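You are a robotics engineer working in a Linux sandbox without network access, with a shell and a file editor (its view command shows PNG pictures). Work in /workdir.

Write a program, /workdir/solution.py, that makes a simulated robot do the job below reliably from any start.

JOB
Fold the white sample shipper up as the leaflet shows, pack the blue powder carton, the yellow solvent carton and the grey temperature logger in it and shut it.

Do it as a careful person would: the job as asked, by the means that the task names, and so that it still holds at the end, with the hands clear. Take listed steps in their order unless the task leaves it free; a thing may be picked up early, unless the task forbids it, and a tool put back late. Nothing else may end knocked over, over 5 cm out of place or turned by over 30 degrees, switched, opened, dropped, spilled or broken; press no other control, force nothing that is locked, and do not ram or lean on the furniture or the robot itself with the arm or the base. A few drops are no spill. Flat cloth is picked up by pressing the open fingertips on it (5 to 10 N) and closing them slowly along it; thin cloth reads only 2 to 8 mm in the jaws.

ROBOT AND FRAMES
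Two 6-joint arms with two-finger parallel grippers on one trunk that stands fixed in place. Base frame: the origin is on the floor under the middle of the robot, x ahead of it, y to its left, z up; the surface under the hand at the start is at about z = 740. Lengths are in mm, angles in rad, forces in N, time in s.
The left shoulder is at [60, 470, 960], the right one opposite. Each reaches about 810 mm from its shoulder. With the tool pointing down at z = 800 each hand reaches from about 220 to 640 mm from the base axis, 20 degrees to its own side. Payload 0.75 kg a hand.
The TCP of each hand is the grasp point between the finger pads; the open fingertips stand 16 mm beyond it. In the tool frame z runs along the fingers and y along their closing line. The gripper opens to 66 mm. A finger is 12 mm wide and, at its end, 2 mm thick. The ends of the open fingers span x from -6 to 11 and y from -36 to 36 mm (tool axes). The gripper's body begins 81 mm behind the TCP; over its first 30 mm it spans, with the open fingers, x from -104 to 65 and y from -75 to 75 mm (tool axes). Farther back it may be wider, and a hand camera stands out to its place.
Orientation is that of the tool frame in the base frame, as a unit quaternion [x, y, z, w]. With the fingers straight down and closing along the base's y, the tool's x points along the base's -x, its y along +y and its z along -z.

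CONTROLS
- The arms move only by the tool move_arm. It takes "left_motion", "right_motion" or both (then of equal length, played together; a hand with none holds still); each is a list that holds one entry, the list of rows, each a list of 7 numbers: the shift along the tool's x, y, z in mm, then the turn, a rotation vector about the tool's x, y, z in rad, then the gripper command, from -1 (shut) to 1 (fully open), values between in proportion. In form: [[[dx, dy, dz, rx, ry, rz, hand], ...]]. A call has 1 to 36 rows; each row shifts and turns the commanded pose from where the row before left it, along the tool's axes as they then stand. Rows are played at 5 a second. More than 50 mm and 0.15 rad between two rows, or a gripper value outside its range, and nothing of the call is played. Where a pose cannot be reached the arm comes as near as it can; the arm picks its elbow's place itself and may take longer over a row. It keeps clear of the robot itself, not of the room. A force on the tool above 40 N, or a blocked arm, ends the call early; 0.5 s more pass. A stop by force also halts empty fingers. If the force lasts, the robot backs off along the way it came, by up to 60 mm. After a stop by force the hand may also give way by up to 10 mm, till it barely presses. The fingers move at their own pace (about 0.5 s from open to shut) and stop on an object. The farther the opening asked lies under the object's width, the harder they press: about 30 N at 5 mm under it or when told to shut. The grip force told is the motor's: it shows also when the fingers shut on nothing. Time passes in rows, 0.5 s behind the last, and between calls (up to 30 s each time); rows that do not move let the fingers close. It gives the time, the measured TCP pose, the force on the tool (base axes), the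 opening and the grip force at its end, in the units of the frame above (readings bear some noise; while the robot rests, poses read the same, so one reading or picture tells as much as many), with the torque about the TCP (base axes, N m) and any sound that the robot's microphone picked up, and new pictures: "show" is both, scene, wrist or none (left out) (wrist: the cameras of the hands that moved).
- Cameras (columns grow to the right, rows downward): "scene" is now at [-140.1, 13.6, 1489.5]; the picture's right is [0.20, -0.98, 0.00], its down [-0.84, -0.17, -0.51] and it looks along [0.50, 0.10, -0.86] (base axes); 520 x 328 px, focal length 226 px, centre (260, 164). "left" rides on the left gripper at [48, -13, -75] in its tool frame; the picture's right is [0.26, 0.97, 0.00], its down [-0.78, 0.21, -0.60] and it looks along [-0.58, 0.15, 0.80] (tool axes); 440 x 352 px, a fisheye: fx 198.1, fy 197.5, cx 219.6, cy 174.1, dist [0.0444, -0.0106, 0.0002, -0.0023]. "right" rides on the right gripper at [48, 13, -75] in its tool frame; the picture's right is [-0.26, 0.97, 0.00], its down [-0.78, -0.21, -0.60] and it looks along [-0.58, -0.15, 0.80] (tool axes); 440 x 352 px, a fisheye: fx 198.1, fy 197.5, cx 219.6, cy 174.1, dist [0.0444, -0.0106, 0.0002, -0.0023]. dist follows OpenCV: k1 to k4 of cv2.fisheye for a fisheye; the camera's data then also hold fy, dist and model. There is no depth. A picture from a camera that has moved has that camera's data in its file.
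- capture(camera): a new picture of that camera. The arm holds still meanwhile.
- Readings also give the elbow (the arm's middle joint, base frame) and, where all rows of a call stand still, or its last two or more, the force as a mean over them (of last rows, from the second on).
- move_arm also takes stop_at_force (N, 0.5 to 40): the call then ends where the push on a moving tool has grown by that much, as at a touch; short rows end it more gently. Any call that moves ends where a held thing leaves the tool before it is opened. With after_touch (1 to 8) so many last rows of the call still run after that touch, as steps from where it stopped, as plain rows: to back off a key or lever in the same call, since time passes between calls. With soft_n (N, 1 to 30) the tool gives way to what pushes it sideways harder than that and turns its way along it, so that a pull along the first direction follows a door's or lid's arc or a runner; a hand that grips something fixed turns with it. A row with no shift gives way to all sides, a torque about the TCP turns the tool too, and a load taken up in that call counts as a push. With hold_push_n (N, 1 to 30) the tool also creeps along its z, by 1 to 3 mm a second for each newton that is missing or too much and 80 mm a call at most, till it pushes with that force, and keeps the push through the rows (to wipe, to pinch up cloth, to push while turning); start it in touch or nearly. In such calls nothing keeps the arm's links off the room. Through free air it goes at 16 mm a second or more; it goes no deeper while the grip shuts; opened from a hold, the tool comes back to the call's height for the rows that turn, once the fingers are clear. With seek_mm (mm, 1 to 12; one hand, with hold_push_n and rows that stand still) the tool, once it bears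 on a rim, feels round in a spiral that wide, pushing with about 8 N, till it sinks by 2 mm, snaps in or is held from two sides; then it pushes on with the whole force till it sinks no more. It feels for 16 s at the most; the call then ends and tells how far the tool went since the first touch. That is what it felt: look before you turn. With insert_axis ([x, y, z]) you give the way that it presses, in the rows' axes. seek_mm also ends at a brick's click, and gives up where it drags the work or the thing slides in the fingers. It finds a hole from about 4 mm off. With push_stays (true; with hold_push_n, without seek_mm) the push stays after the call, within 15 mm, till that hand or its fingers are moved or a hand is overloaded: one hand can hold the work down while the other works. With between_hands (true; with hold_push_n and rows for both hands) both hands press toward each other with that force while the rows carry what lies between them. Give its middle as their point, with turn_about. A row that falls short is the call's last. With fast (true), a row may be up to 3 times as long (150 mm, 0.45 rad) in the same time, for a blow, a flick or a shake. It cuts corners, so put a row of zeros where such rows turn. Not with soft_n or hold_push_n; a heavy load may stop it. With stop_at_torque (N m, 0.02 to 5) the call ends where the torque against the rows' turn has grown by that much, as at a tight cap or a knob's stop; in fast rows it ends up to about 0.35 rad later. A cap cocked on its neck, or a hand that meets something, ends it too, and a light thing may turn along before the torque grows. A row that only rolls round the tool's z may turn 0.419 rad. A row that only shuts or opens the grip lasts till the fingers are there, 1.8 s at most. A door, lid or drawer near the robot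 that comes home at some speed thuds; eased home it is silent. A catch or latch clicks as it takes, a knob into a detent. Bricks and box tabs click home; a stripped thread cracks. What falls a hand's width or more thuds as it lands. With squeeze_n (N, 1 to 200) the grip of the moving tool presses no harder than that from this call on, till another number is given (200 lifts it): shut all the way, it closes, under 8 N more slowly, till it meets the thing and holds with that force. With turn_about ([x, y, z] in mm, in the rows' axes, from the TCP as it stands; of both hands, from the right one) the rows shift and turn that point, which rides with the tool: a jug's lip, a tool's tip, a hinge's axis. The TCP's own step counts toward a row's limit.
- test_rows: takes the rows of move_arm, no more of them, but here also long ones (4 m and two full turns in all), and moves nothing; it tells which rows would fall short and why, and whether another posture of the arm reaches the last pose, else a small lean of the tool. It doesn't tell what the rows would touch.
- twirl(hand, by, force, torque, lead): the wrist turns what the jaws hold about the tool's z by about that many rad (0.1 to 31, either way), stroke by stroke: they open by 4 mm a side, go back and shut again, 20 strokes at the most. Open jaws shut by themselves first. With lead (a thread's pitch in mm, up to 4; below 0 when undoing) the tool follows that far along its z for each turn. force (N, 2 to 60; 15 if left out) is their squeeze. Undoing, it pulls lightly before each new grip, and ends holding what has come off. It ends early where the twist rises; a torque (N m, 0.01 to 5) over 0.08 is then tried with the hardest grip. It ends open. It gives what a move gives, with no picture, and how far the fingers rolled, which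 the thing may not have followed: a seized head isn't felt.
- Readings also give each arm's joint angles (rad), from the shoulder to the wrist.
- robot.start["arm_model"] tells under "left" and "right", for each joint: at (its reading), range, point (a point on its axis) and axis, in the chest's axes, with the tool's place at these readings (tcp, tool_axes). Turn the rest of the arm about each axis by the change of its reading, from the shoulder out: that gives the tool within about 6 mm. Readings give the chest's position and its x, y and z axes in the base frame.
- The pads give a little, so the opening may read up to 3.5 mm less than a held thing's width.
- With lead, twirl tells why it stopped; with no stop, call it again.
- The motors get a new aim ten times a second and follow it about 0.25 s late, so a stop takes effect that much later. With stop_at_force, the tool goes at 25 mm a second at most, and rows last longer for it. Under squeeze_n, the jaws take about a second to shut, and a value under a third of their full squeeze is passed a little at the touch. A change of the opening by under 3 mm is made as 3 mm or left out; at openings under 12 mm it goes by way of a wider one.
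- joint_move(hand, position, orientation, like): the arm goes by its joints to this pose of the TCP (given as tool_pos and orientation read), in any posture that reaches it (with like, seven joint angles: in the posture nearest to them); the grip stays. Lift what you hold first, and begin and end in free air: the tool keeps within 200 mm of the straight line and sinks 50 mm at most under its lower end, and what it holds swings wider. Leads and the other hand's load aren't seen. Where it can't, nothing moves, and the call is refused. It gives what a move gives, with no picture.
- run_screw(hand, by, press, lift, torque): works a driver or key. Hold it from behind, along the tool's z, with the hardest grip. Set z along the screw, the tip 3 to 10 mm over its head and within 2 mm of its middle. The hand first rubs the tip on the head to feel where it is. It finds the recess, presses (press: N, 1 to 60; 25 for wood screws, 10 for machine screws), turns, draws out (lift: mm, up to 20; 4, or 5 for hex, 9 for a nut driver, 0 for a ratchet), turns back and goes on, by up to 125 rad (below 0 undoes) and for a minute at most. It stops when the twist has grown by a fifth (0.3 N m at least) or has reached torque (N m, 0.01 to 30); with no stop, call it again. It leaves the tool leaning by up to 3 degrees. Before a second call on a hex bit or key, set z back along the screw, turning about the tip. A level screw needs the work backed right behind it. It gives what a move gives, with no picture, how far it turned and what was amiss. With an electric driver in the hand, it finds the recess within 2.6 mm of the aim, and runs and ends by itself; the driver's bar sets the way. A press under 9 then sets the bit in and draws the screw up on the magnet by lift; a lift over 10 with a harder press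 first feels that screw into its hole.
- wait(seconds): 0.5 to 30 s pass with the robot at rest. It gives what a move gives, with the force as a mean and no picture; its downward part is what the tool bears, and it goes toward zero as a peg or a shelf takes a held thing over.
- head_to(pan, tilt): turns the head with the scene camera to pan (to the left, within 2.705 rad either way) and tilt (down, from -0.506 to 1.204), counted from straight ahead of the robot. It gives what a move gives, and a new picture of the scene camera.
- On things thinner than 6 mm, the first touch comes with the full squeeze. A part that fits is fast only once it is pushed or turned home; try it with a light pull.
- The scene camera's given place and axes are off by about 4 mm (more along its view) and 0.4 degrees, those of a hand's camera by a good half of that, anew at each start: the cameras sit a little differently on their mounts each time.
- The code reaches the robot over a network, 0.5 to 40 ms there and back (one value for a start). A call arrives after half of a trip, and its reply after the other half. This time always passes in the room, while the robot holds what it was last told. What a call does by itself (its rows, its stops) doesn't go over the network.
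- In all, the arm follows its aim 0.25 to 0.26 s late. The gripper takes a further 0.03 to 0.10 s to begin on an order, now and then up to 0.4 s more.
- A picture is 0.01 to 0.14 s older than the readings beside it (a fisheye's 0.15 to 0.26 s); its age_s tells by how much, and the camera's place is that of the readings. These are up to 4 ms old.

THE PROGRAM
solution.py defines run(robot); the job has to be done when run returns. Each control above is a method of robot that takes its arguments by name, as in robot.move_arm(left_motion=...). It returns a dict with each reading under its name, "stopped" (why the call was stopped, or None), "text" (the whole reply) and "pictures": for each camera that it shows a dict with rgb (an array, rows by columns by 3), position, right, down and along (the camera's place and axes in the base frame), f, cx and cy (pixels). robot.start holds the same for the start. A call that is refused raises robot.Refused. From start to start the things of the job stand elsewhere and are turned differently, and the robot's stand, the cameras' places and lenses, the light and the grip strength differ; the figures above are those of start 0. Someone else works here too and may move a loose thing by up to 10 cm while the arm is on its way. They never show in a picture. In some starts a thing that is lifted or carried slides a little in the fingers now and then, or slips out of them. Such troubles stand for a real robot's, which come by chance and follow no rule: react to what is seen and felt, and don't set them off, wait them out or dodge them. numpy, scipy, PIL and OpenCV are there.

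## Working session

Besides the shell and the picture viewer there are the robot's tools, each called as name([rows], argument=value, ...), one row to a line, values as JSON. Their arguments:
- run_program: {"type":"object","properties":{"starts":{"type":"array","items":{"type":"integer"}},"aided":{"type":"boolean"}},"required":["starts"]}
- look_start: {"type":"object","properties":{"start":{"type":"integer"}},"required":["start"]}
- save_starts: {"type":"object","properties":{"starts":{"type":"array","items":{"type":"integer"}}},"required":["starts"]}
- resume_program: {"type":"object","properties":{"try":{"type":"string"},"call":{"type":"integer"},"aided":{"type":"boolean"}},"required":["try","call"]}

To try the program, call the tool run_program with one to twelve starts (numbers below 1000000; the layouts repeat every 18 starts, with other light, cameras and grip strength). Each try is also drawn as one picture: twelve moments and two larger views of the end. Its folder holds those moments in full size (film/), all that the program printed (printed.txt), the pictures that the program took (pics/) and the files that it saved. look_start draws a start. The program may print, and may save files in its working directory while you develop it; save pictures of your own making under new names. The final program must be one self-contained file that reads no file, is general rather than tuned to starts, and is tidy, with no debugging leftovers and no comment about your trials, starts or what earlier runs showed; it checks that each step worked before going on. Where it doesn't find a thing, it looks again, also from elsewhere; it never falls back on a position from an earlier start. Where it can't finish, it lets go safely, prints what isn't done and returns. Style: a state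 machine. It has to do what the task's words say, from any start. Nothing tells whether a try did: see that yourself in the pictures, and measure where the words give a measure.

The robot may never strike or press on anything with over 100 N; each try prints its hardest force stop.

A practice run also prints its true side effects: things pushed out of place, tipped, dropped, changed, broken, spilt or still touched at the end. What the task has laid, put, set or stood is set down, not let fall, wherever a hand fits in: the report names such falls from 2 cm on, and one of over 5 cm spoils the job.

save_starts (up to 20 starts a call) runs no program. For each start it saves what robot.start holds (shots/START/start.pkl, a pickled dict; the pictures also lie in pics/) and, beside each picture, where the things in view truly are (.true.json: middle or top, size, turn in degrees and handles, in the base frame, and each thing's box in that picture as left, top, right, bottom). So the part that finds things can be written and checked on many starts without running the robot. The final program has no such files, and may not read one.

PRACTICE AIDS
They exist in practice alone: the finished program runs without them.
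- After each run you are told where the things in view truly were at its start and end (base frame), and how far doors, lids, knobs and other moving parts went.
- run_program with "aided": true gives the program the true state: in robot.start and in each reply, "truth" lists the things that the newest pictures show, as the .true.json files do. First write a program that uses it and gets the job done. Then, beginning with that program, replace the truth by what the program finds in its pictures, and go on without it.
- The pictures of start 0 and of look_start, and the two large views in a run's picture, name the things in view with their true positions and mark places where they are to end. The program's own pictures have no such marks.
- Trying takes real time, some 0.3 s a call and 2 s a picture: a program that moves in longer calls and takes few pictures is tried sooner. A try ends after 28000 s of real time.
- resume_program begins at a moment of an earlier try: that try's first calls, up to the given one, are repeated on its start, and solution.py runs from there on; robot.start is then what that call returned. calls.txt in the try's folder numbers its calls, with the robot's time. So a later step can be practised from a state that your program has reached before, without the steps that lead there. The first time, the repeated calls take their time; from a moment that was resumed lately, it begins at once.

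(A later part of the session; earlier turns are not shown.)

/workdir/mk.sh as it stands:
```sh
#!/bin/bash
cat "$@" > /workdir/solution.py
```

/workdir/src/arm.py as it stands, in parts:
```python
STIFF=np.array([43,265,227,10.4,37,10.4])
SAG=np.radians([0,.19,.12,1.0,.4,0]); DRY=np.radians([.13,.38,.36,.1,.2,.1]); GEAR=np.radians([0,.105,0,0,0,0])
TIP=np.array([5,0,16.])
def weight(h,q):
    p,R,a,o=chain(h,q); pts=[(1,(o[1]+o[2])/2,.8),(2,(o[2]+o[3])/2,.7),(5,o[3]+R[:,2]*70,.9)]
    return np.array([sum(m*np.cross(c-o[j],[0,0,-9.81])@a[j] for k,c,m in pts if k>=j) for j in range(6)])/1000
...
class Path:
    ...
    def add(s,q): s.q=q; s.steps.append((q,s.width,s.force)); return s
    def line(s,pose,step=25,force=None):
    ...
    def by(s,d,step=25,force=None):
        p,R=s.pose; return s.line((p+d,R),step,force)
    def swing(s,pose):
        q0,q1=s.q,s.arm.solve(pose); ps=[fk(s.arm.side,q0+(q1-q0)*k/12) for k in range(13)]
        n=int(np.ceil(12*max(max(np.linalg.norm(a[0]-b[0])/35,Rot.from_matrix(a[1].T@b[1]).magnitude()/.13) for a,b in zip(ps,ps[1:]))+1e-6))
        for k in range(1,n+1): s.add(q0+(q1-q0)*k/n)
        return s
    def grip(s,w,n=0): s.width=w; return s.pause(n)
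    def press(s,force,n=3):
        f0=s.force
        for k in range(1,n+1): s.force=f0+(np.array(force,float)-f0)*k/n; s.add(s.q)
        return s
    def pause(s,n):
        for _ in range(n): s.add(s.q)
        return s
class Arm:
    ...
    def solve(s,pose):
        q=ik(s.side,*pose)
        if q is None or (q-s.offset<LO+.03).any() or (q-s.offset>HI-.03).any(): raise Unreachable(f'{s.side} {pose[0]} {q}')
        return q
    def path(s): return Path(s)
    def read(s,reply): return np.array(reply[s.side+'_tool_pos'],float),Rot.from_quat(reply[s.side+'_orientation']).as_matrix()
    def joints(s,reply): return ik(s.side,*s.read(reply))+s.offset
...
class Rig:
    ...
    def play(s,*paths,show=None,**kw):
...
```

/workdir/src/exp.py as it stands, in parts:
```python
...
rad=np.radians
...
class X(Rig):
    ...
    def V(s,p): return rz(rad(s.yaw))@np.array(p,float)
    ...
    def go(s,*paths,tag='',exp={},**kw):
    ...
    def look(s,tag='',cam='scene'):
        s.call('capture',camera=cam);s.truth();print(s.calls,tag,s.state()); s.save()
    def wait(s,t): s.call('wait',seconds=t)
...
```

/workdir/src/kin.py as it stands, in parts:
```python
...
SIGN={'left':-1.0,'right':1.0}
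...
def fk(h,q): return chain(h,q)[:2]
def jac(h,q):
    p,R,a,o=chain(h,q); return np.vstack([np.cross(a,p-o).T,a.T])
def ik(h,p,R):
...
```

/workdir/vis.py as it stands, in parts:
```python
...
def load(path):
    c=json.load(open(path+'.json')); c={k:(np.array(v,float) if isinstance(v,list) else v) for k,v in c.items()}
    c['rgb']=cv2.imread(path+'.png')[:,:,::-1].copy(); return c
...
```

```bash
cd /workdir && cat > tmp/stiff2.py <<'EOF'
import sys,pickle,glob;sys.path[:0]=['.','src']
exec(open('src/kin.py').read()+open('src/arm.py').read())
np.set_printoptions(precision=2,suppress=True,linewidth=200)
log=pickle.load(open('runs/019_start2/log.pkl','rb'))
for i,(h,tag,cmd,r) in enumerate(log[:50]):
    q=joints(r,h);e=np.degrees(q-ik(h,*cmd));J=jac(h,q);J[:3]/=1000
    F,M=np.array(r[h+'_contact_force']),np.array(r[h+'_wrist_torque']);t=J.T@np.r_[F,M]
    p,R=fk(h,q)
    print(tag,(p+R@TIP).round(1),'e',e,'t',t,F,M)
EOF
python3 tmp/stiff2.py | tr -s ' '
```

```text
free [ 501.2 -246.4 741.1] e [-0.13 0.18 0.38 0.16 0.09 -0.22] t [ 0.42 -2.08 -1.41 0.09 -0.1 -0.02] [1.4 1.6 4. ] [-0.17 0.27 0.02]
z [ 501.9 -246. 739.6] e [-0.13 -0.11 0.39 0.16 0.15 -0.22] t [ 0.1 -4.24 -1.51 -0.02 0.59 -0.01] [-1.4 -0.5 9.8] [-0.21 0.29 0.01]
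z [ 501.9 -246. 739.6] e [-0.13 -0.58 0.4 0.15 0.61 -0.22] t [ 0.13 -4.67 0.95 0.06 2.38 0.01] [-10.4 -4.9 14.4] [-0.07 0.16 -0.01]
z [ 502.3 -245.8 739.6] e [-0.13 -1.06 0.43 0.15 0.94 -0.22] t [-0.2 -7.15 0.78 -0.08 3.19 0.01] [-13.3 -7.1 21.1] [-0.17 0.27 -0.01]
j0 [ 501.5 -246.1 738.6] e [-0.31 -0.94 0.43 -0.3 1.06 0.18] t [-1.16 -6.47 2.72 -0.43 4.07 0.04] [-18.3 -11.7 21.6] [-0.06 -0.17 -0.04]
j0 [ 501.5 -246.1 738.6] e [-0.66 -0.94 0.43 -0.3 1.06 0.18] t [-2.33 -7.62 0.94 -0.66 3.3 0.09] [-13.1 -11.6 22.3] [-0.03 0.03 -0.09]
j0 [ 502.3 -246.8 739.1] e [-0.07 -0.94 0.32 -0.3 1.17 0.18] t [-0.25 -5.79 3.79 -0.19 4.65 -0.03] [-21.4 -11.3 21.4] [-0.07 -0.1 0.03]
j0 [ 502.1 -246.5 739.1] e [ 0.22 -0.94 0.32 -0.02 1.17 -0.16] t [ 0.49 -6.48 2.96 0.09 4.28 -0.02] [-20.5 -9.2 22. ] [-0.01 -0.1 0.02]
j0 [ 502.1 -246.5 739.1] e [ 0.57 -0.94 0.32 -0.02 1.17 -0.16] t [ 1.03 -7.85 0.13 0.23 3.09 -0.09] [-13. -4.4 22.3] [-0.24 0.44 0.09]
j0 [ 502.2 -246.8 739.1] e [-0.13 -0.94 0.32 -0.13 1.17 -0.05] t [ -0.39 -10.09 -3.03 -0.1 1.73 -0.01] [-4.8 -3.3 24. ] [-0.28 0.66 0.01]
j3 [ 502.3 -245.9 739.1] e [-0.13 -0.94 0.32 -0.6 1.06 -0.05] t [-0.74 -9.35 -2.68 -0.48 1.74 -0.13] [-4.3 -4.1 22.5] [-0.49 0.58 0.13]
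j3 [ 502.3 -245.9 739.2] e [-0.36 -0.94 0.32 -0.72 1.06 -0.05] t [-1.59 -7.93 0.78 -0.7 3.29 -0.08] [-13.7 -10.6 22.9] [-0.17 -0.04 0.08]
j3 [ 502.4 -246.1 739.1] e [-0.24 -0.94 0.32 0.38 1.06 0.07] t [-0.5 -7.51 0.47 -0.1 2.93 0.08] [-13.1 -7.5 21.3] [-0.04 0.04 -0.08]
j3 [ 502.3 -246.1 739.1] e [ 0.04 -0.94 0.32 0.33 1.06 0.18] t [ 0.18 -8.76 -1.42 0.19 2.35 0.11] [-8.7 -3.7 22.6] [-0.23 0.56 -0.11]
j3 [ 502.4 -246.1 739.1] e [ 0.21 -0.94 0.32 0.57 1.06 0.24] t [ 0.98 -6.76 1.95 0.45 3.66 0.1 ] [-18.2 -6.7 21.3] [ 0.08 -0.02 -0.1 ]
j3 [ 502.6 -246.7 739.1] e [-0.07 -0.94 0.32 -0.3 1.06 -0.16] t [ 0.19 -8.57 0.26 -0.06 3.15 -0.06] [-14.6 -7. 23.9] [-0.1 0.02 0.06]
j4 [ 501.6 -246.2 738.6] e [-0.07 -0.83 0.2 -0.02 0.84 -0.33] t [ 0.14 -5.86 1.87 -0.06 3.23 -0.04] [-15.8 -7.7 18.6] [ 0.01 -0.2 0.04]
j4 [ 502.5 -246.3 739.1] e [-0.13 -0.83 0.09 -0.02 0.34 -0.33] t [ 0.18 -8.38 -2.03 -0.02 1.62 -0.02] [-6.5 -2.9 20.3] [-0.21 0.24 0.02]
j4 [ 502.5 -246.3 739.1] e [-0.13 -0.83 0.09 -0.02 1.34 -0.45] t [-0.37 -9. -1.66 -0.07 2.33 0.01] [-7.6 -4.6 23. ] [-0.27 0.63 -0.01]
j4 [ 502.5 -246.3 739.1] e [-0.13 -0.83 0.09 -0.02 1.84 -0.33] t [-0.13 -7. 2.65 0.06 4.27 0.04] [-19.8 -10.1 23. ] [ 0.09 -0.01 -0.04]
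j4 [ 502.9 -246.1 739.1] e [-0.13 -0.83 0.09 -0.02 2.23 -0.33] t [ 0.08 -8.22 2.62 0.08 4.96 0.03] [-21.1 -10.3 26.9] [-0.16 0.4 -0.03]
j4 [ 503.1 -246.4 739.1] e [-0.13 -0.83 0.09 -0.13 1.23 -0.22] t [-0.01 -9.53 -1.39 0.07 2.53 0.03] [-10.1 -5. 24.5] [-0.14 0.4 -0.03]
j2 [ 502.8 -246. 739.1] e [-0.13 -0.83 -0.16 0.04 1.23 -0.45] t [ 0.1 -9.31 -1.55 -0.06 2.31 -0.01] [-9.4 -4.5 23.6] [-0.26 0.28 0.01]
j2 [ 502.1 -246.3 738.6] e [-0.13 -0.83 -0.3 0.04 1.23 -0.45] t [ -0.33 -10.13 -3.4 -0.07 1.35 0. ] [-4.1 -2.8 23.3] [-0.19 0.46 0. ]
j2 [ 502.1 -246.3 738.6] e [-0.13 -0.83 0.2 0.04 1.23 -0.33] t [-0.47 -9.27 -1.41 -0.16 2.59 -0.04] [-8.7 -5.5 24.1] [-0.28 0.61 0.04]
j2 [ 502.9 -246.1 739.1] e [-0.13 -0.83 0.34 -0.02 1.23 -0.33] t [-0.15 -5.62 4.26 -0.01 4.93 0.02] [-22.8 -11.7 21.6] [ 0.05 -0.04 -0.02]
j2 [ 502.7 -246.2 739.3] e [-0.13 -0.66 0.19 -0.02 1.86 -0.22] t [-0.08 -7.5 1.85 -0. 4.3 -0.01] [-17. -8.7 24. ] [-0.23 0.55 0.01]
j2 [ 502.4 -246.4 738.8] e [-0.13 -0.71 -0.08 -0.02 1.57 -0.33] t [-0.04 -8.52 -0.68 -0.03 2.7 -0.03] [-10.7 -5.5 22.8] [-0.17 0.37 0.03]
j5 [ 502.3 -246.2 738.8] e [-0.07 -0.71 -0.08 -0.13 1.57 -0.42] t [ 0.18 -9.26 -1.42 0.01 2.52 -0.04] [-9.4 -4.4 23.9] [-0.26 0.5 0.04]
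j5 [ 502.5 -246.4 738.8] e [-0.07 -0.71 -0.08 -0.25 1.57 -0.16] t [ 0.22 -8.87 -1.26 0.02 2.56 -0.04] [-9.2 -4.2 23.2] [-0.3 0.58 0.04]
j5 [ 502.5 -246.5 738.8] e [-0.07 -0.71 -0.08 -0.25 1.57 0.64] t [-0.65 -8.95 -1.43 -0.12 2.44 0.11] [-8.2 -5.3 23.1] [-0.28 0.54 -0.11]
j5 [ 502.5 -246.6 738.8] e [-0.07 -0.71 -0.08 -0.25 1.57 0.78] t [-0.03 -9.17 -1.43 0.15 2.51 0.16] [-9.2 -4.3 23.7] [-0.25 0.54 -0.16]
j5 [ 502.2 -246.8 738.3] e [-0.07 -0.71 0.03 -0.25 1.46 0.75] t [-0.15 -8.88 -1.32 0.07 2.49 0.13] [-8.9 -4.5 23.1] [-0.27 0.54 -0.13]
j5 [ 502.2 -246.7 738.3] e [-0.07 -0.71 0.03 -0.25 1.46 -0.05] t [-0.51 -8.96 -1.46 -0.18 2.46 -0.03] [-8. -5.2 23.2] [-0.29 0.61 0.03]
free [ 483.5 -197.4 742.2] e [ 0.02 0.36 0.23 -0.42 0.74 0.4 ] t [ 0.92 -0.71 3.88 -0.52 3.15 0.01] [-13.9 -6.5 8.1] [-0.1 0.11 0.06]
z [ 483.6 -198.1 741.3] e [-0.09 -0.02 0.29 -0.48 1.1 0.58] t [ 1. -3.2 3.97 -0.39 4.04 0.01] [-18.4 -8.8 14.9] [-0.08 -0.08 -0.04]
z [ 483.7 -197.7 741.5] e [-0.09 -0.47 0.26 -0.6 1.56 0.77] t [ 0.02 -4.7 4.02 -0.6 4.58 0.04] [-20. -12.1 19.2] [-0.12 -0.01 -0.03]
j0 [ 483.6 -197.4 741.6] e [-0.44 -0.47 0.26 -0.48 1.56 0.19] t [-1.25 -7.01 0.41 -0.16 3.19 0.02] [-10. -9.6 20.6] [-0.17 0.5 0.24]
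j0 [ 483.6 -197.8 741.5] e [-0.79 -0.47 0.26 -0.6 1.56 0.36] t [-1.79 -6.84 2.22 -0.5 4.15 0.07] [-15.7 -13.9 22.6] [0. 0.29 0.06]
j0 [ 484.6 -197.5 741.9] e [-0.2 -0.47 0.26 -0.2 1.45 -0.09] t [-0.99 -7.12 -0.42 0.12 2.86 0.01] [-7.4 -7.6 19.8] [-0.12 0.7 0.34]
j0 [ 484.6 -197.5 741.9] e [ 0.15 -0.47 0.26 -0.2 1.45 -0.09] t [ 0.13 -6.73 1.22 0.02 3.78 -0.06] [-13.4 -8.5 20.9] [-0.09 0.4 0.27]
j0 [ 484.9 -197.3 742.3] e [ 0.44 -0.47 0.26 0.03 1.45 -0.04] t [ 1.16 -6.16 1.34 0.31 3.83 -0.02] [-13.6 -6.2 19.6] [-0.07 0.48 0.26]
j0 [ 484.5 -197.4 741.3] e [-0.26 -0.35 0.26 0.03 1.45 -0.04] t [-0.48 -6.94 0.61 0.08 3.27 0.07] [-11.5 -8.4 20.5] [-0.12 0.34 0.11]
j3 [ 485. -196.9 741.4] e [-0.26 -0.35 0.26 -0.54 1.34 -0.04] t [-1.03 -6.12 0.23 -0.1 2.88 -0.01] [-8. -8.1 18. ] [-0.12 0.65 0.35]
j3 [ 485.8 -196.4 742.1] e [-0.38 -0.35 0.26 -0.78 1.28 -0.04] t [-0.32 -4.27 2.84 -0.57 3.84 -0.02] [-14.6 -10.2 16.6] [-0.16 0.37 0.23]
j3 [ 485.2 -196.3 741.7] e [-0.26 -0.35 0.26 0.43 1.28 0.08] t [-0.41 -6.59 0.63 0.3 3.32 0.12] [-10.9 -7.9 19.7] [0.08 0.55 0.12]
j3 [ 485.9 -196.7 741.9] e [-0.26 -0.35 0.14 0.96 1.28 0.08] t [-0.06 -7.23 -0.26 0.67 2.98 0.21] [-9.3 -5.9 20.1] [0.06 0.58 0.04]
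j3 [ 485.7 -196.7 741.6] e [ 0.02 -0.47 0.14 0.85 1.05 0.19] t [ 0.91 -6.99 0.56 0.72 3.4 0.15] [-12.7 -5.6 20.4] [ 0.1 0.34 -0.02]
j3 [ 485.7 -196.2 741.8] e [ 0.02 -0.47 0.14 -0.48 1.05 0.08] t [-0.59 -6.43 0.01 0.04 2.5 -0.02] [-9.1 -7.2 17.9] [-0.11 0.14 0.11]
j4 [ 485.6 -196.4 741.8] e [-0.2 -0.35 0.14 0.15 0.78 -0.32] t [-0.36 -5.79 -0.17 0.18 2.06 0.02] [-8. -5.7 15.7] [-0.08 0.01 -0.01]
```

```bash
cd /workdir && cat > tmp/stiff3.py <<'EOF'
import sys,pickle,glob;sys.path[:0]=['.','src']
exec(open('src/kin.py').read()+open('src/arm.py').read())
from scipy.optimize import least_squares
np.set_printoptions(precision=2,suppress=True,linewidth=200)
D=[]
for h,tag,cmd,r in pickle.load(open('runs/019_start2/log.pkl','rb'))[:85]: D.append((h,cmd,r))
seen=set()
for f in glob.glob('runs/01[35678]*/s*.pkl'):
    st=pickle.load(open(f,'rb'))
    for h in SIGN:
        k=tuple(st['last'][h+'_tool_pos'])
        if k not in seen: seen.add(k);D.append((h,st['arms'][h]['cmd'],st['last']))
E=[];Js=[];Wn=[];Gs=[]
for h,cmd,r in D:
    q=joints(r,h);e=q-ik(h,*cmd)
    if abs(e).max()>.1: continue
    J=jac(h,q);J[:3]/=1000;E.append(e);Js.append(J);Gs.append(weight(h,q));Wn.append(np.r_[r[h+'_contact_force'],r[h+'_wrist_torque']])
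E,Js,Wn,Gs=map(np.array,(E,Js,Wn,Gs));print(len(E))
def f(x):
    t=E*np.exp(x[:6])-Gs*x[6:12]
    A=Js@Js.transpose(0,2,1)+np.diag([1e-6]*3+[np.exp(x[12])]*3)
    w=np.linalg.solve(A,(Js@t[...,None]))[...,0]
    return ((w-Wn)*[1,1,1,10,10,10]).ravel()
for l in (-3,0,2):
    s=least_squares(f,np.r_[np.log([146,265,227,60,60,10]),np.zeros(6),l],loss='soft_l1')
    print(np.exp(s.x[:6]),s.x[6:12],np.exp(s.x[12]),s.fun.reshape(-1,6).std(0))
EOF
python3 tmp/stiff3.py
```

```text
221
[ 66.01 149.85 242.97  81.36 214.55  46.48] [43.21  0.58  0.51  0.3  -1.68 -0.  ] 5.11656532866844 [5.01 3.37 7.37 1.2  2.14 0.92]
[ 66.01 149.86 242.97  81.36 214.54  46.48] [41.54  0.58  0.51  0.3  -1.68 -0.  ] 5.116255077299265 [5.01 3.37 7.37 1.2  2.14 0.92]
[ 66.01 149.85 242.97  81.36 214.55  46.48] [-19.36   0.58   0.51   0.3   -1.68   0.  ] 5.116371812595935 [5.01 3.37 7.37 1.2  2.14 0.92]
```

```bash
cd /workdir
sed -i 's/STIFF=np.array(\[43,265,227,10.4,37,10.4\])/STIFF=np.array([146,250,230,60,100,10.4])/' src/arm.py
cat > src/ops.py <<'EOF'
def hold(x,A,p,head,lean,n=20):
    H=lambda z:x.P([*p,z],head,lean)
    x.go(A.path().grip(0).swing(H(75)).line(H(15)).line(H(3),6).press([0,0,-n]),show='scene',tag='hold')
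def leave(x,A,p,head,lean=(0,0),up=60):
    x.go(A.path().press([0,0,0],2).by([0,0,up]).swing(x.P(p,head,lean)),tag='leave')
def crease(x,A,name,o,d,L,k,turn,side,top,w=46,lean=11,push=4):
    o=np.array([*o,0.]);d=np.array([*d,0.]);up=np.array([0,0,1.]);t=np.cross(up,d)
    head=np.degrees(np.arctan2(d[1],d[0]))+90*turn
    F=lambda a,r,z=0:x.P(o+d*r*np.cos(rad(a))+up*(z+r*np.sin(rad(a))),head,(d*lean+t*side)[:2],y=w/2*turn)
    f=lambda a,n,m:x.V(-n*(d*np.cos(rad(a))+up*np.sin(rad(a)))+m*(-d*np.sin(rad(a))+up*np.cos(rad(a))))
    T=lambda a,r:k*rad(.45*a)/r*1000
    x.go(A.path().grip(w).swing(F(0,L+8,70)).line(F(0,L+8,12)).line(F(0,L+8),5).press([0,0,-2],2).line(F(0,L),3).press(f(0,push,-1)),show='both',tag=name)
    p=A.path()
    for a in range(4,49,4): p.line(F(a,L),force=f(a,push,T(a,L)))
    x.go(p.pause(5),show='both')
    x.go(A.path().press([0,0,0],1).line(F(48,L+10),5).line(F(20,L+12),10),show='both')
    p=A.path().line(F(0,L+4,7),8).line(F(28,L,-10),4)
    for a in range(34,77,6): p.line(F(a,L,-10),force=f(a,0,T(a,L)))
    for a in np.linspace(84,top,int((top-84)/6)): p.line(F(a,L-10,3*np.clip((a-90)/60,0,1)),force=f(a,0,T(a,L-10)))
    x.go(p,show='both',exp={name:top})
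    x.wait(8);x.look()
    p=A.path()
    for a in np.linspace(top,.6*top-25,6): p.line(F(a,L-8),force=f(a,0,T(a,L-10)*max(0,a-.6*top)/(.4*top)))
    x.go(p.line(F(.6*top-25,L-8,45)),show='both',exp={name:.6*top})
def ear(x,A,name,s,e,head,lean,gap=16):
    # s: side (x sign), e: end (y sign)
    def G(a,z=22,r=27):
        xi=86.5+7*np.cos(rad(min(a,90)))-(r+3*np.sin(rad(a)))*np.sin(rad(a));y=55.7+(r+8*np.sin(rad(a))**2)*np.cos(rad(a))+9*np.sin(rad(a))
        return xi,y
    pts=[(99,83),(86,83),(75,82),(65,77),(58,69),(54,59),(54,48),(58,40),(65,36)]
    def pose(xi,y,z=22,xo=92):
        w=max(0,xo-xi);w=0 if w<6 else max(w,13)
        return x.P([s*(xi+w/2),e*y,z],head,lean),w
    p=A.path().grip(0).swing(pose(104,83,70)[0]).line(pose(104,83)[0],12)
    for q in pts:
        P,w=pose(*q);p.grip(w).line(P,7)
    x.go(p,show='both',tag=name,exp={name:130})
    P,w=pose(88-gap,36,22,88)
    x.go(A.path().grip(w).line(P,4).pause(2),show='both',exp={name:150})
    x.wait(8);x.look()
    p=A.path()
    for q in pts[:3:-1]:
        P,w=pose(*q);p.grip(w).line(P,10)
    x.go(p.by([0,0,45]),show='both',exp={name:90})
EOF
cat > e7.py <<'EOF'
def run(robot):
    x=X(robot,'016_start2/s10.pkl');L,R=x.L,x.R
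    hold(x,R,(25,-30),205,(14,-20))
    crease(x,L,'LS',(-86.5,25),(-1,0),43.5,.14,1,-5,136)
    leave(x,R,(130,-30,80),-90)
    hold(x,L,(-25,35),180,(-8,25))
    crease(x,R,'RS',(86.5,-30),(1,0),43.5,.14,-1,-12,136)
    ear(x,R,'RFE',1,-1,-90,(0,-8))
EOF
cat > m.sh <<'EOF'
cd /workdir; ./mk.sh src/kin.py src/arm.py src/box.py src/exp.py src/ops.py $1; python3 dry.py
EOF
chmod +x m.sh; ./m.sh e7.py
```

```text
11 hold ['r'] 15 hands (67.8, 'rail', 'rail') low 58 xmin 369 q3 1.33 q5 0.82 dq 0.07 q6 [0.3] []
12 LS ['l'] 25 hands (55.9, 'rail', 'rail') low 82 xmin 219 q3 1.55 q5 0.60 dq 0.13 q6 [2.3] []
13  ['l'] 17 hands (54.1, 'rail', 'rail') low 85 xmin 227 q3 1.61 q5 0.62 dq 0.01 q6 [2.3] []
14  ['l'] 7 hands (54.1, 'rail', 'rail') low 101 xmin 219 q3 1.61 q5 0.64 dq 0.03 q6 [2.3] []
15  ['l'] 21 hands (21.2, 'f-1', 'rail') low 89 xmin 221 q3 1.37 q5 0.62 dq 0.03 q6 [2.2] [('l', -1.2, 'f+1', 'LS')]
18  ['l'] 8 hands (21.0, 'f-1', 'rail') low 107 xmin 249 q3 1.36 q5 0.72 dq 0.05 q6 [2.3] []
19 leave ['r'] 16 hands (41.2, 'rail', 'rail') low 58 xmin 369 q3 0.37 q5 0.82 dq 0.09 q6 [-0.5] []
20 hold ['l'] 22 hands (40.5, 'd405', 'd405') low 56 xmin 257 q3 1.42 q5 0.66 dq 0.16 q6 [0.0] []
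21 RS ['r'] 17 hands (44.3, 'd405', 'd405') low 70 xmin 434 q3 0.52 q5 1.15 dq 0.15 q6 [-0.7] []
22  ['r'] 17 hands (35.8, 'd405', 'd405') low 73 xmin 421 q3 0.89 q5 1.16 dq 0.01 q6 [-0.7] []
23  ['r'] 7 hands (35.8, 'd405', 'd405') low 89 xmin 421 q3 0.84 q5 1.17 dq 0.03 q6 [-0.7] []
24  ['r'] 21 hands (25.5, 'd405', 'd405') low 77 xmin 371 q3 0.86 q5 1.03 dq 0.03 q6 [-0.6] [('r', -1.7, 'f-1', 'RS')]
27  ['r'] 8 hands (25.0, 'd405', 'd405') low 95 xmin 370 q3 0.97 q5 1.03 dq 0.05 q6 [-0.6] []
28 RFE ['r'] 21 hands (17.6, 'd405', 'd405') low 99 xmin 374 q3 1.12 q5 0.89 dq 0.16 q6 [-0.5] [('r', -6.1, 'f+1', 'RFE')]
29  ['r'] 3 hands (17.6, 'd405', 'd405') low 99 xmin 390 q3 1.11 q5 1.02 dq 0.00 q6 [-0.5] [('r', -6.3, 'f-1', 'RS')]
32  ['r'] 9 hands (17.6, 'd405', 'd405') low 99 xmin 374 q3 1.12 q5 0.91 dq 0.06 q6 [-0.5] []
```

resume_program(try="016_start2", call=10, aided=true)

```text
start 2: the program crashed; ended at 62 s after 8 calls; force stops 0; side effects: shipper is still touched; picture: runs/020_start2/film.png
truly, at the start (base frame, mm): white sample shipper middle [431.0, 125.0, 741.0], turned -23.0 degrees; blue powder carton middle [351.0, -355.0, 755.0], turned -36.0 degrees; white sample shipper inside top [432.0, 127.0, 743.0], turned -23.0 degrees; yellow solvent carton middle [403.0, -133.0, 755.0], turned 165.0 degrees; grey temperature logger middle [309.0, -78.0, 749.0], turned -129.0 degrees; white sample shipper left front ear middle [300.0, 91.0, 741.0], turned to -0.0 degrees (shut 90.0, open 0.0); white sample shipper left side middle [332.0, 167.0, 741.0], turned to 0.0 degrees (shut 90.0, open 0.0); white sample shipper front wall middle [400.0, 51.0, 741.0], turned to -0.0 degrees (shut 90.0, open 0.0); white sample shipper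 wall top middle [390.0, 28.0, 741.0], turned to -0.0 degrees (shut 90.0, open 0.0); white sample shipper inner wall middle [381.0, 5.0, 741.0], turned to 0.0 degrees (shut 90.0, open 0.0); white sample shipper left back ear middle [363.0, 241.0, 741.0], turned to 0.0 degrees (shut 90.0, open 0.0); white sample shipper back wall middle [463.0, 200.0, 741.0], turned to -0.0 degrees (shut 90.0, open 0.0); white sample shipper right front ear middle [499.0, 7.0, 741.0], turned to -0.0 degrees (shut 90.0, open 0.0); white sample shipper right side middle [531.0, 83.0, 741.0], turned to 0.0 degrees (shut 90.0, open 0.0); white sample shipper left lid wing middle [403.0, 310.0, 741.0], turned to 0.0 degrees (shut 90.0, open 0.0); white sample shipper lid middle [492.0, 269.0, 741.0], turned to -0.0 degrees (shut 90.0, open 0.0)
truly, at the end (base frame, mm): white sample shipper middle [410.0, -14.0, 741.0], turned -21.0 degrees; blue powder carton middle [351.0, -355.0, 755.0], turned -36.0 degrees; white sample shipper inside top [410.0, -12.0, 743.0], turned -21.0 degrees; yellow solvent carton middle [453.0, -346.0, 755.0], turned -180.0 degrees; grey temperature logger middle [450.0, -278.0, 749.0], turned -180.0 degrees; white sample shipper front wall middle [381.0, -89.0, 741.0], turned to 0.0 degrees (shut 90.0, open 0.0); white sample shipper wall top middle [372.0, -113.0, 742.0], turned to 0.0 degrees (shut 90.0, open 0.0); white sample shipper right side middle [511.0, -53.0, 741.0], turned to 0.0 degrees (shut 90.0, open 0.0); white sample shipper right front ear middle [481.0, -130.0, 742.0], turned to 0.0 degrees (shut 90.0, open 0.0); white sample shipper left side middle [309.0, 25.0, 741.0], turned to 0.0 degrees (shut 90.0, open 0.0); white sample shipper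 inner wall middle [363.0, -135.0, 742.0], turned to 0.0 degrees (shut 90.0, open 0.0); white sample shipper left back ear middle [338.0, 99.0, 742.0], turned to 0.1 degrees (shut 90.0, open 0.0); white sample shipper back wall middle [439.0, 61.0, 741.0], turned to 0.0 degrees (shut 90.0, open 0.0); white sample shipper right back ear middle [539.0, 22.0, 742.0], turned to 0.1 degrees (shut 90.0, open 0.0); white sample shipper left front ear middle [279.0, -53.0, 742.0], turned to 0.0 degrees (shut 90.0, open 0.0); white sample shipper left lid wing middle [376.0, 169.0, 742.0], turned to 0.0 degrees (shut 90.0, open 0.0)
truly, parts that move: white sample shipper left front ear turns from 90 (shut) to 0 (open) degrees: -0 at the start, -0 to -0 on the way, 0 at the end; white sample shipper left side turns from 90 (shut) to 0 (open) degrees: 0 at the start, 0 to 0 on the way, 0 at the end; white sample shipper front wall turns from 90 (shut) to 0 (open) degrees: -0 at the start, -0 to -0 on the way, 0 at the end; white sample shipper wall top turns from 90 (shut) to 0 (open) degrees: -0 at the start, -0 to -0 on the way, 0 at the end; white sample shipper inner wall turns from 90 (shut) to 0 (open) degrees: 0 at the start, 0 to 0 on the way, 0 at the end; white sample shipper left back ear turns from 90 (shut) to 0 (open) degrees: 0 at the start, 0 to 0.1 on the way, 0.1 at the end; white sample shipper back wall turns from 90 (shut) to 0 (open) degrees: -0 at the start, -0 to 0.1 on the way, 0 at the end; white sample shipper right front ear turns from 90 (shut) to 0 (open) degrees: -0 at the start, -0 to -0 on the way, 0 at the end
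11 hold  r err[-1.8 -0.3  1.7] F[ 4.  5. 23.] w0.0 | [410. -14.] -21.0  
12 LS  l err[ 1.   0.4 -0.1] F[-9.  3.  8.] w46.6 | [410. -14.] -21.0  
13   l err[4.  3.  0.3] F[-2.  0. -6.] w45.9 | [410. -14.] -21.0  
14   l err[ 1.3 -1.   0.6] F[ 1. -1.  5.] w45.9 | [410. -14.] -21.0  
15   l err[ 1.8  3.  -1.8] F[-12.   7.   2.] w45.9 | [410. -14.] -21.0  
17  | [410. -14.] -21.0  
18   l err[ 0.5 -0.3 -0.6] F[-1.  1. -5.] w45.9 | [410. -14.] -21.0  
Traceback (most recent call last):
  File "solution.py", line 240, in run
    leave(x,R,(130,-30,80),-90)
    ~~~~~^^^^^^^^^^^^^^^^^^^^^^
  File "solution.py", line 196, in leave
    x.go(A.path().press([0,0,0],2).by([0,0,up]).swing(x.P(p,head,lean)),tag='leave')
         ~~~~~~~~~~~~~~~~~~~~~~~~~~~~~~~~~~~~~~~~~~~~^^^^^^^^^^^^^^^^^^
  File "solution.py", line 58, in swing
    q0,q1=s.q,s.arm.solve(pose); ps=[fk(s.arm.side,q0+(q1-q0)*k/12) for k in range(13)]
              ~~~~~~~~~~~^^^^^^
  File "solution.py", line 75, in solve
    if q is None or (q-s.offset<LO+.03).any() or (q-s.offset>HI-.03).any(): raise Unreachable(f'{s.side} {pose[0]} {q}')
                                                                            ^^^^^^^^^^^^^^^^^^^^^^^^^^^^^^^^^^^^^^^^^^^^
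<run_path>.Unreachable: right [522.4 -83.9 836. ] None
```

```bash
cd /workdir && ls runs/020_start2/pics | grep left.png | tr '\n' ' '; python3 - <<'EOF'
import cv2,numpy as np,glob
fs=sorted(glob.glob('/workdir/runs/020_start2/pics/*left.png'))[:3]+['/workdir/runs/016_start2/pics/014_left.png','/workdir/runs/016_start2/pics/023_right.png','/workdir/runs/016_start2/pics/024_right.png']
ims=[]
for f in fs:
    im=cv2.imread(f)[::-1,::-1];x0=125 if 'left' in f else 235
    im=cv2.resize((255*(im[155:235,x0:x0+80]/255.)**.6).astype(np.uint8),None,fx=5,fy=5,interpolation=cv2.INTER_CUBIC);cv2.putText(im,f[14:17]+f[-14:],(3,14),0,.5,(0,255,255),1);ims.append(im)
cv2.imwrite('/workdir/tmp/a.png',np.vstack([np.hstack(ims[:3]),np.hstack(ims[3:])]))
EOF
```

```text
016_left.png 017_left.png 018_left.png 019_left.png 023_left.png 
```

View /workdir/tmp/a.png

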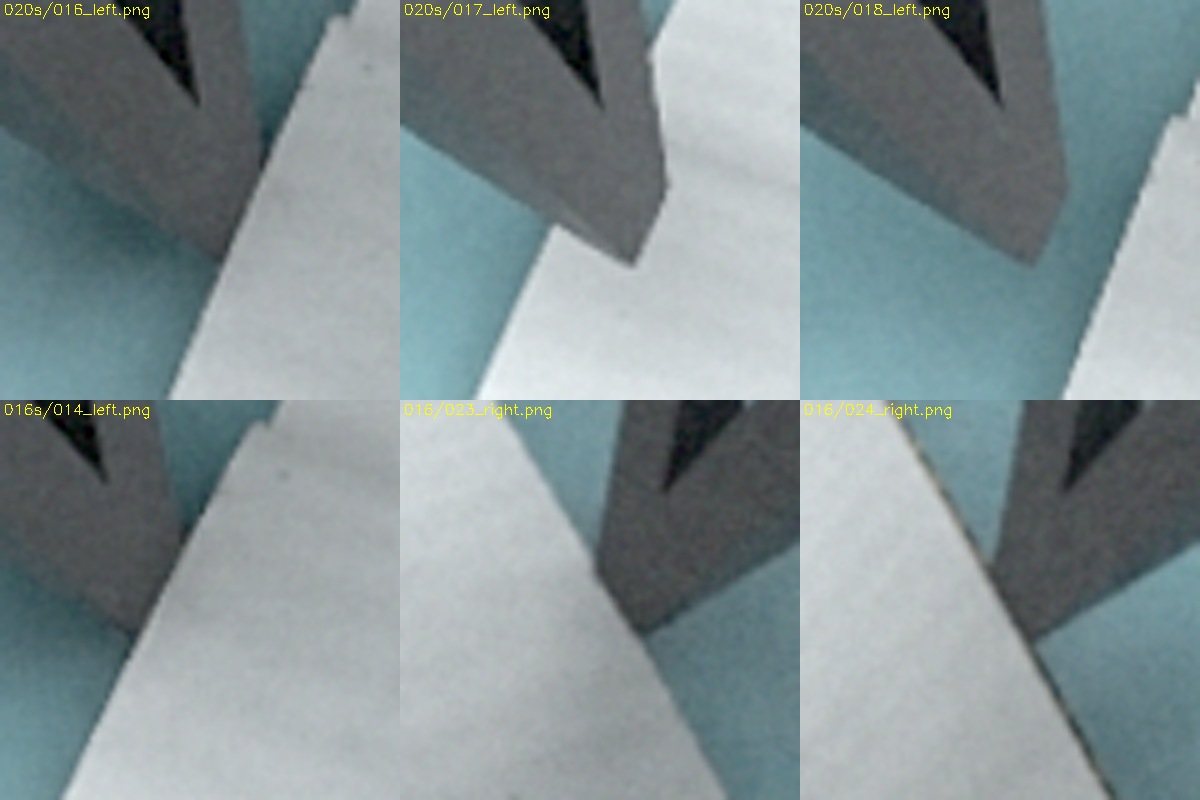

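```bash
cd /workdir && cat > e8.py <<'EOF'
def run(robot):
    x=X(robot,'020_start2/s11.pkl');L,R=x.L,x.R
    A=L;o=np.array([-86.5,25,0]);d=np.array([-1.,0,0]);up=np.array([0,0,1.]);t=np.cross(up,d);Ln=43.5;w=46
    for lean,side,push,step in ((11,-5,4,1),(11,-5,8,1),(11,-5,8,4),(11,-15,4,1),(11,-15,4,4),(25,-5,2,1),(25,-5,4,4),(11,0,2,1)):
        F=lambda a,r,z=0:x.P(o+d*r*np.cos(rad(a))+up*(z+r*np.sin(rad(a))),270,(d*lean+t*side)[:2],y=w/2)
        f=lambda a,n,m:x.V(-n*(d*np.cos(rad(a))+up*np.sin(rad(a)))+m*(-d*np.sin(rad(a))+up*np.cos(rad(a))))
        x.go(A.path().grip(w).swing(F(0,Ln+8,20)).line(F(0,Ln+8,12)).line(F(0,Ln+8),5).press([0,0,-2],2).line(F(0,Ln),3).press(f(0,push,-1)),tag=(lean,side,push,step))
        p=A.path()
        if step==1: p.press(f(0,push,0),3)
        for a in range(step,13,step): p.line(F(a,Ln),force=f(a,push,0))
        x.go(p,show='scene')
        x.play(A.path().press([0,0,0],1).line(F(14,Ln+10),5))
EOF
./m.sh e8.py >/dev/null 2>&1
```

```text
(no output)
```

resume_program(try="020_start2", call=11, aided=true)

```text
start 2: the program ran to its end; ended at 95 s after 24 calls; force stops 0; side effects: shipper is still touched; picture: runs/021_start2/film.png
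truly, at the start (base frame, mm): white sample shipper middle [431.0, 125.0, 741.0], turned -23.0 degrees; blue powder carton middle [351.0, -355.0, 755.0], turned -36.0 degrees; white sample shipper inside top [432.0, 127.0, 743.0], turned -23.0 degrees; yellow solvent carton middle [403.0, -133.0, 755.0], turned 165.0 degrees; grey temperature logger middle [309.0, -78.0, 749.0], turned -129.0 degrees; white sample shipper left front ear middle [300.0, 91.0, 741.0], turned to -0.0 degrees (shut 90.0, open 0.0); white sample shipper left side middle [332.0, 167.0, 741.0], turned to 0.0 degrees (shut 90.0, open 0.0); white sample shipper front wall middle [400.0, 51.0, 741.0], turned to -0.0 degrees (shut 90.0, open 0.0); white sample shipper wall top middle [390.0, 28.0, 741.0], turned to -0.0 degrees (shut 90.0, open 0.0); white sample shipper inner wall middle [381.0, 5.0, 741.0], turned to 0.0 degrees (shut 90.0, open 0.0); white sample shipper left back ear middle [363.0, 241.0, 741.0], turned to 0.0 degrees (shut 90.0, open 0.0); white sample shipper back wall middle [463.0, 200.0, 741.0], turned to -0.0 degrees (shut 90.0, open 0.0); white sample shipper right front ear middle [499.0, 7.0, 741.0], turned to -0.0 degrees (shut 90.0, open 0.0); white sample shipper right side middle [531.0, 83.0, 741.0], turned to 0.0 degrees (shut 90.0, open 0.0); white sample shipper left lid wing middle [403.0, 310.0, 741.0], turned to 0.0 degrees (shut 90.0, open 0.0); white sample shipper lid middle [492.0, 269.0, 741.0], turned to -0.0 degrees (shut 90.0, open 0.0)
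truly, at the end (base frame, mm): white sample shipper middle [413.0, -15.0, 741.0], turned -22.0 degrees; blue powder carton middle [351.0, -355.0, 755.0], turned -36.0 degrees; white sample shipper inside top [413.0, -13.0, 743.0], turned -22.0 degrees; yellow solvent carton middle [453.0, -346.0, 755.0], turned -180.0 degrees; grey temperature logger middle [450.0, -278.0, 749.0], turned -180.0 degrees; white sample shipper left side middle [312.0, 26.0, 742.0], turned to 0.3 degrees (shut 90.0, open 0.0); white sample shipper front wall middle [382.0, -90.0, 742.0], turned to 0.0 degrees (shut 90.0, open 0.0); white sample shipper left back ear middle [343.0, 100.0, 742.0], turned to 0.1 degrees (shut 90.0, open 0.0); white sample shipper wall top middle [373.0, -113.0, 742.0], turned to 0.0 degrees (shut 90.0, open 0.0); white sample shipper right side middle [513.0, -56.0, 741.0], turned to 0.1 degrees (shut 90.0, open 0.0); white sample shipper right front ear middle [481.0, -132.0, 742.0], turned to 0.0 degrees (shut 90.0, open 0.0); white sample shipper inner wall middle [363.0, -135.0, 742.0], turned to 0.0 degrees (shut 90.0, open 0.0); white sample shipper left front ear middle [281.0, -51.0, 742.0], turned to 0.0 degrees (shut 90.0, open 0.0); white sample shipper back wall middle [443.0, 60.0, 741.0], turned to 0.0 degrees (shut 90.0, open 0.0); white sample shipper left lid wing middle [382.0, 169.0, 742.0], turned to 0.0 degrees (shut 90.0, open 0.0); white sample shipper right back ear middle [543.0, 19.0, 742.0], turned to 0.1 degrees (shut 90.0, open 0.0)
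truly, parts that move: white sample shipper left front ear turns from 90 (shut) to 0 (open) degrees: -0 at the start, -0 to -0 on the way, 0 at the end; white sample shipper left side turns from 90 (shut) to 0 (open) degrees: 0 at the start, 0 to 9 on the way, 0.3 at the end; white sample shipper front wall turns from 90 (shut) to 0 (open) degrees: -0 at the start, -0 to -0 on the way, 0 at the end; white sample shipper wall top turns from 90 (shut) to 0 (open) degrees: -0 at the start, -0 to -0 on the way, 0 at the end; white sample shipper inner wall turns from 90 (shut) to 0 (open) degrees: 0 at the start, 0 to 0 on the way, 0 at the end; white sample shipper left back ear turns from 90 (shut) to 0 (open) degrees: 0 at the start, 0 to 0.1 on the way, 0.1 at the end; white sample shipper back wall turns from 90 (shut) to 0 (open) degrees: -0 at the start, -0 to -0 on the way, 0 at the end; white sample shipper right front ear turns from 90 (shut) to 0 (open) degrees: -0 at the start, -0 to -0 on the way, 0 at the end
12 (11, -5, 4, 1)  l err[ 0.7  0.7 -0.5] F[-15.   8.   6.] w46.6 
13   l err[ 0.4  0.6 -3.8] F[ 3. -6. -9.] w47.0 | [410. -14.] -21.0  LS=7
15 (11, -5, 8, 1)  l err[1.3 0.4 0.1] F[-19.   9.   6.] w47.4 
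16   l err[ 2.4  1.9 -2.7] F[-6. -0. -8.] w47.0 | [411. -15.] -22.0  LS=9
18 (11, -5, 8, 4)  l err[1.8 1.9 0.4] F[-12.   3.   4.] w47.4 
19   l err[ 1.9  2.4 -4.6] F[-6. -2. -8.] w47.4 | [412. -15.] -22.0  LS=6
21 (11, -15, 4, 1)  l err[1.1 1.1 1.4] F[-13.   5.   5.] w46.6 
22   l err[ 0.8  1.4 -3.3] F[-5.  0. -8.] w46.6 | [412. -15.] -22.0  LS=6
24 (11, -15, 4, 4)  l err[1.4 1.9 1. ] F[-11.   3.   5.] w46.6 
25   l err[ 1.2  2.4 -2.5] F[ -0.  -3. -10.] w46.6 | [412. -15.] -22.0  LS=8
27 (25, -5, 2, 1)  l err[-0.   1.   0.4] F[-10.   6.   6.] w46.2 
28   l err[2.7 1.1 1.3] F[-2.  1. -7.] w45.9 | [413. -15.] -22.0  LS=1
30 (25, -5, 4, 4)  l err[0.8 1.8 0.6] F[-12.   8.   6.] w46.6 
31   l err[2.6 2.8 0.6] F[-1.  1. -5.] w45.9 | [413. -15.] -22.0  
33 (11, 0, 2, 1)  l err[-0.1  2.4 -0.9] F[-11.   8.   3.] w46.2 
34   l err[-0.5  2.  -3.7] F[-3.  0. -7.] w46.6 | [413. -15.] -22.0  LS=5
```

```bash
cd /workdir
python3 - <<'EOF'
s=open('src/ops.py').read()
s=s.replace("T=lambda a,r:k*rad(.45*a)/r*1000","T=lambda a,r:k*min(1,a/8)/r*1000")
s=s.replace("""    p=A.path()
    for a in range(4,49,4): p.line(F(a,L),force=f(a,push,T(a,L)))
    x.go(p.pause(5),show='both')
    x.go(A.path().press([0,0,0],1).line(F(48,L+10),5).line(F(20,L+12),10),show='both')
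    p=A.path().line(F(0,L+4,7),8).line(F(28,L,-10),4)
    for a in range(34,77,6): p.line(F(a,L,-10),force=f(a,0,T(a,L)))""","""    p=A.path().press(f(0,push,0),3)
    for a in (1,2,3,4,6,8,11,14,18,22,26,30,35,40): p.line(F(a,L),force=f(a,push,T(a,L)))
    x.go(p.pause(10),show='both')
    x.go(A.path().press([0,0,0],1).line(F(40,L+10),5).line(F(20,L+12),10),show='both')
    p=A.path().line(F(0,L+4,6),8).line(F(22,L,-10),4)
    for a in range(28,77,6): p.line(F(a,L,-10),force=f(a,max(0,2-a/30),T(a,L)))""").replace("lean=11,push=4","lean=10,push=5")
open('src/ops.py','w').write(s)
EOF
cat > e7.py <<'EOF'
def run(robot):
    x=X(robot,'020_start2/s11.pkl');L,R=x.L,x.R
    crease(x,L,'LS',(-86.5,25),(-1,0),43.5,.1,1,-5,136)
    leave(x,R,(130,-60,80),-90,(0,-15))
    hold(x,L,(-25,35),180,(-8,25))
    crease(x,R,'RS',(86.5,-35),(1,0),43.5,.1,-1,-14,136)
    ear(x,R,'RFE',1,-1,-90,(0,-8))
EOF
./m.sh e7.py | cut -c1-150
```

```text
12 LS ['l'] 25 hands (56.1, 'rail', 'rail') low 83 xmin 223 q3 1.55 q5 0.61 dq 0.13 q6 [2.3] []
13  ['l'] 27 hands (54.1, 'rail', 'rail') low 83 xmin 230 q3 1.62 q5 0.63 dq 0.01 q6 [2.3] []
14  ['l'] 6 hands (54.1, 'rail', 'rail') low 102 xmin 222 q3 1.62 q5 0.66 dq 0.03 q6 [2.3] []
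15  ['l'] 21 hands (23.4, 'f-1', 'rail') low 89 xmin 225 q3 1.36 q5 0.64 dq 0.03 q6 [2.2] [('l', -1.2, 'f+1', 'LS')]
18  ['l'] 8 hands (23.2, 'f-1', 'rail') low 108 xmin 253 q3 1.35 q5 0.74 dq 0.05 q6 [2.2] []
19 leave ['r'] 15 hands (43.5, 'rail', 'rail') low 58 xmin 369 q3 1.19 q5 0.82 dq 0.10 q6 [-0.7] []
20 hold ['l'] 21 hands (123.6, 'rail', 'd405') low 56 xmin 260 q3 1.42 q5 0.66 dq 0.16 q6 [0.0] []
21 RS ['r'] 16 hands (43.6, 'd405', 'd405') low 68 xmin 431 q3 0.90 q5 1.07 dq 0.14 q6 [-0.7] []
22  ['r'] 27 hands (40.7, 'd405', 'd405') low 68 xmin 422 q3 0.97 q5 1.07 dq 0.01 q6 [-0.7] []
23  ['r'] 5 hands (41.8, 'd405', 'd405') low 87 xmin 422 q3 0.93 q5 1.10 dq 0.03 q6 [-0.7] []
24  ['r'] 21 hands (33.2, 'rail', 'f+1') low 74 xmin 368 q3 0.94 q5 0.96 dq 0.03 q6 [-0.6] [('r', -1.8, 'f-1', 'RS')]
27  ['r'] 8 hands (33.0, 'rail', 'f+1') low 92 xmin 367 q3 1.05 q5 0.96 dq 0.05 q6 [-0.7] []
28 RFE ['r'] 21 hands (17.6, 'd405', 'd405') low 99 xmin 376 q3 1.09 q5 0.90 dq 0.11 q6 [-0.5] [('r', -6.1, 'f+1', 'RFE')]
29  ['r'] 3 hands (17.6, 'd405', 'd405') low 99 xmin 392 q3 1.08 q5 1.03 dq 0.01 q6 [-0.5] [('r', -6.3, 'f-1', 'RS')]
32  ['r'] 9 hands (17.6, 'd405', 'd405') low 99 xmin 376 q3 1.09 q5 0.92 dq 0.06 q6 [-0.5] []
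```

resume_program(try="020_start2", call=11, aided=true)

```text
start 2: the program ran to its end; ended at 116 s after 21 calls; force stops 0; side effects: shipper is still touched; picture: runs/022_start2/film.png
truly, at the start (base frame, mm): white sample shipper middle [431.0, 125.0, 741.0], turned -23.0 degrees; blue powder carton middle [351.0, -355.0, 755.0], turned -36.0 degrees; white sample shipper inside top [432.0, 127.0, 743.0], turned -23.0 degrees; yellow solvent carton middle [403.0, -133.0, 755.0], turned 165.0 degrees; grey temperature logger middle [309.0, -78.0, 749.0], turned -129.0 degrees; white sample shipper left front ear middle [300.0, 91.0, 741.0], turned to -0.0 degrees (shut 90.0, open 0.0); white sample shipper left side middle [332.0, 167.0, 741.0], turned to 0.0 degrees (shut 90.0, open 0.0); white sample shipper front wall middle [400.0, 51.0, 741.0], turned to -0.0 degrees (shut 90.0, open 0.0); white sample shipper wall top middle [390.0, 28.0, 741.0], turned to -0.0 degrees (shut 90.0, open 0.0); white sample shipper inner wall middle [381.0, 5.0, 741.0], turned to 0.0 degrees (shut 90.0, open 0.0); white sample shipper left back ear middle [363.0, 241.0, 741.0], turned to 0.0 degrees (shut 90.0, open 0.0); white sample shipper back wall middle [463.0, 200.0, 741.0], turned to -0.0 degrees (shut 90.0, open 0.0); white sample shipper right front ear middle [499.0, 7.0, 741.0], turned to -0.0 degrees (shut 90.0, open 0.0); white sample shipper right side middle [531.0, 83.0, 741.0], turned to 0.0 degrees (shut 90.0, open 0.0); white sample shipper left lid wing middle [403.0, 310.0, 741.0], turned to 0.0 degrees (shut 90.0, open 0.0); white sample shipper lid middle [492.0, 269.0, 741.0], turned to -0.0 degrees (shut 90.0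, open 0.0)
truly, at the end (base frame, mm): white sample shipper middle [407.0, -16.0, 741.0], turned -23.0 degrees; blue powder carton middle [351.0, -355.0, 755.0], turned -36.0 degrees; white sample shipper inside top [408.0, -14.0, 743.0], turned -23.0 degrees; yellow solvent carton middle [453.0, -346.0, 755.0], turned -180.0 degrees; grey temperature logger middle [450.0, -278.0, 749.0], turned -180.0 degrees; white sample shipper back wall middle [438.0, 59.0, 741.0], turned to 0.1 degrees (shut 90.0, open 0.0); white sample shipper right front ear middle [475.0, -134.0, 742.0], turned to 0.0 degrees (shut 90.0, open 0.0); white sample shipper left back ear middle [338.0, 100.0, 742.0], turned to 0.2 degrees (shut 90.0, open 0.0); white sample shipper left side middle [307.0, 26.0, 742.0], turned to 0.2 degrees (shut 90.0, open 0.0); white sample shipper right side middle [507.0, -57.0, 742.0], turned to 1.1 degrees (shut 90.0, open 0.0); white sample shipper front wall middle [376.0, -90.0, 742.0], turned to 0.0 degrees (shut 90.0, open 0.0); white sample shipper lid middle [467.0, 129.0, 742.0], turned to -0.0 degrees (shut 90.0, open 0.0); white sample shipper wall top middle [366.0, -113.0, 742.0], turned to 0.0 degrees (shut 90.0, open 0.0); white sample shipper inner wall middle [357.0, -136.0, 742.0], turned to 0.0 degrees (shut 90.0, open 0.0); white sample shipper left lid wing middle [378.0, 169.0, 742.0], turned to 0.0 degrees (shut 90.0, open 0.0); white sample shipper right back ear middle [537.0, 17.0, 742.0], turned to 0.1 degrees (shut 90.0, open 0.0)
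truly, parts that move: white sample shipper left front ear turns from 90 (shut) to 0 (open) degrees: -0 at the start, -0 to -0 on the way, 0 at the end; white sample shipper left side turns from 90 (shut) to 0 (open) degrees: 0 at the start, 0 to 0.2 on the way, 0.2 at the end; white sample shipper front wall turns from 90 (shut) to 0 (open) degrees: -0 at the start, -0 to -0 on the way, 0 at the end; white sample shipper wall top turns from 90 (shut) to 0 (open) degrees: -0 at the start, -0 to -0 on the way, 0 at the end; white sample shipper inner wall turns from 90 (shut) to 0 (open) degrees: 0 at the start, 0 to 0 on the way, 0 at the end; white sample shipper left back ear turns from 90 (shut) to 0 (open) degrees: 0 at the start, 0 to 0.2 on the way, 0.2 at the end; white sample shipper back wall turns from 90 (shut) to 0 (open) degrees: -0 at the start, -0 to 0.2 on the way, 0.1 at the end; white sample shipper right front ear turns from 90 (shut) to 0 (open) degrees: -0 at the start, -0 to -0 on the way, 0 at the end
12 LS  l err[ 0.9  1.4 -0.6] F[-13.   6.   6.] w46.6 | [410. -14.] -21.0  
13   l err[7.8 3.7 2.9] F[-0.  0. -6.] w45.9 | [410. -14.] -21.0  
14   l err[ 1.6 -0.9  0.8] F[ 2. -2.  5.] w45.9 | [410. -14.] -21.0  
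15   l err[ 1.3  2.4 -1.5] F[-13.   8.   3.] w45.9 | [410. -14.] -21.0  
17  | [410. -14.] -21.0  
18   l err[ 0.6 -0.2 -0.5] F[-1.  2. -7.] w45.9 | [410. -14.] -21.0  
19 leave  r err[-0.1 -1.2 -0.5] F[ -9. -14.   0.] w0.0 
20 hold  l err[-1.   1.8 -1.2] F[10. -5. 20.] w0.0 | [409. -15.] -21.0  
21 RS  r err[-1.   0.5  3.7] F[13. 12. -4.] w47.0 | [409. -15.] -21.0  
22   r err[-13.9   1.3  -3.5] F[ 9. 15. -5.] w46.2 | [407. -16.] -23.0  RS=1
23   r err[ 0.5 -1.3 -0.2] F[ -9. -14.   3.] w46.2 | [407. -16.] -23.0  RS=1
24   r err[-5.8  0.1 -0.5] F[ 6. 14. -3.] w46.2 | [407. -16.] -23.0  RS=1
26  | [407. -16.] -23.0  RS=1
27   r err[-0.5  0.9  2.6] F[-1. -4. -6.] w46.2 | [407. -16.] -23.0  RS=1
28 RFE  r err[-1.4 -1.3 -0.5] F[ -7. -16.   1.] w27.0 | [407. -16.] -23.0  RS=1
29   r err[-0.3 -0.5  0. ] F[ -7. -15.   1.] w15.9 | [407. -16.] -23.0  RS=1
31  | [407. -16.] -23.0  RS=1
32   r err[ 0.2 -0.1  1.1] F[-1. -3. -6.] w33.7 | [407. -16.] -23.0  RS=1
```

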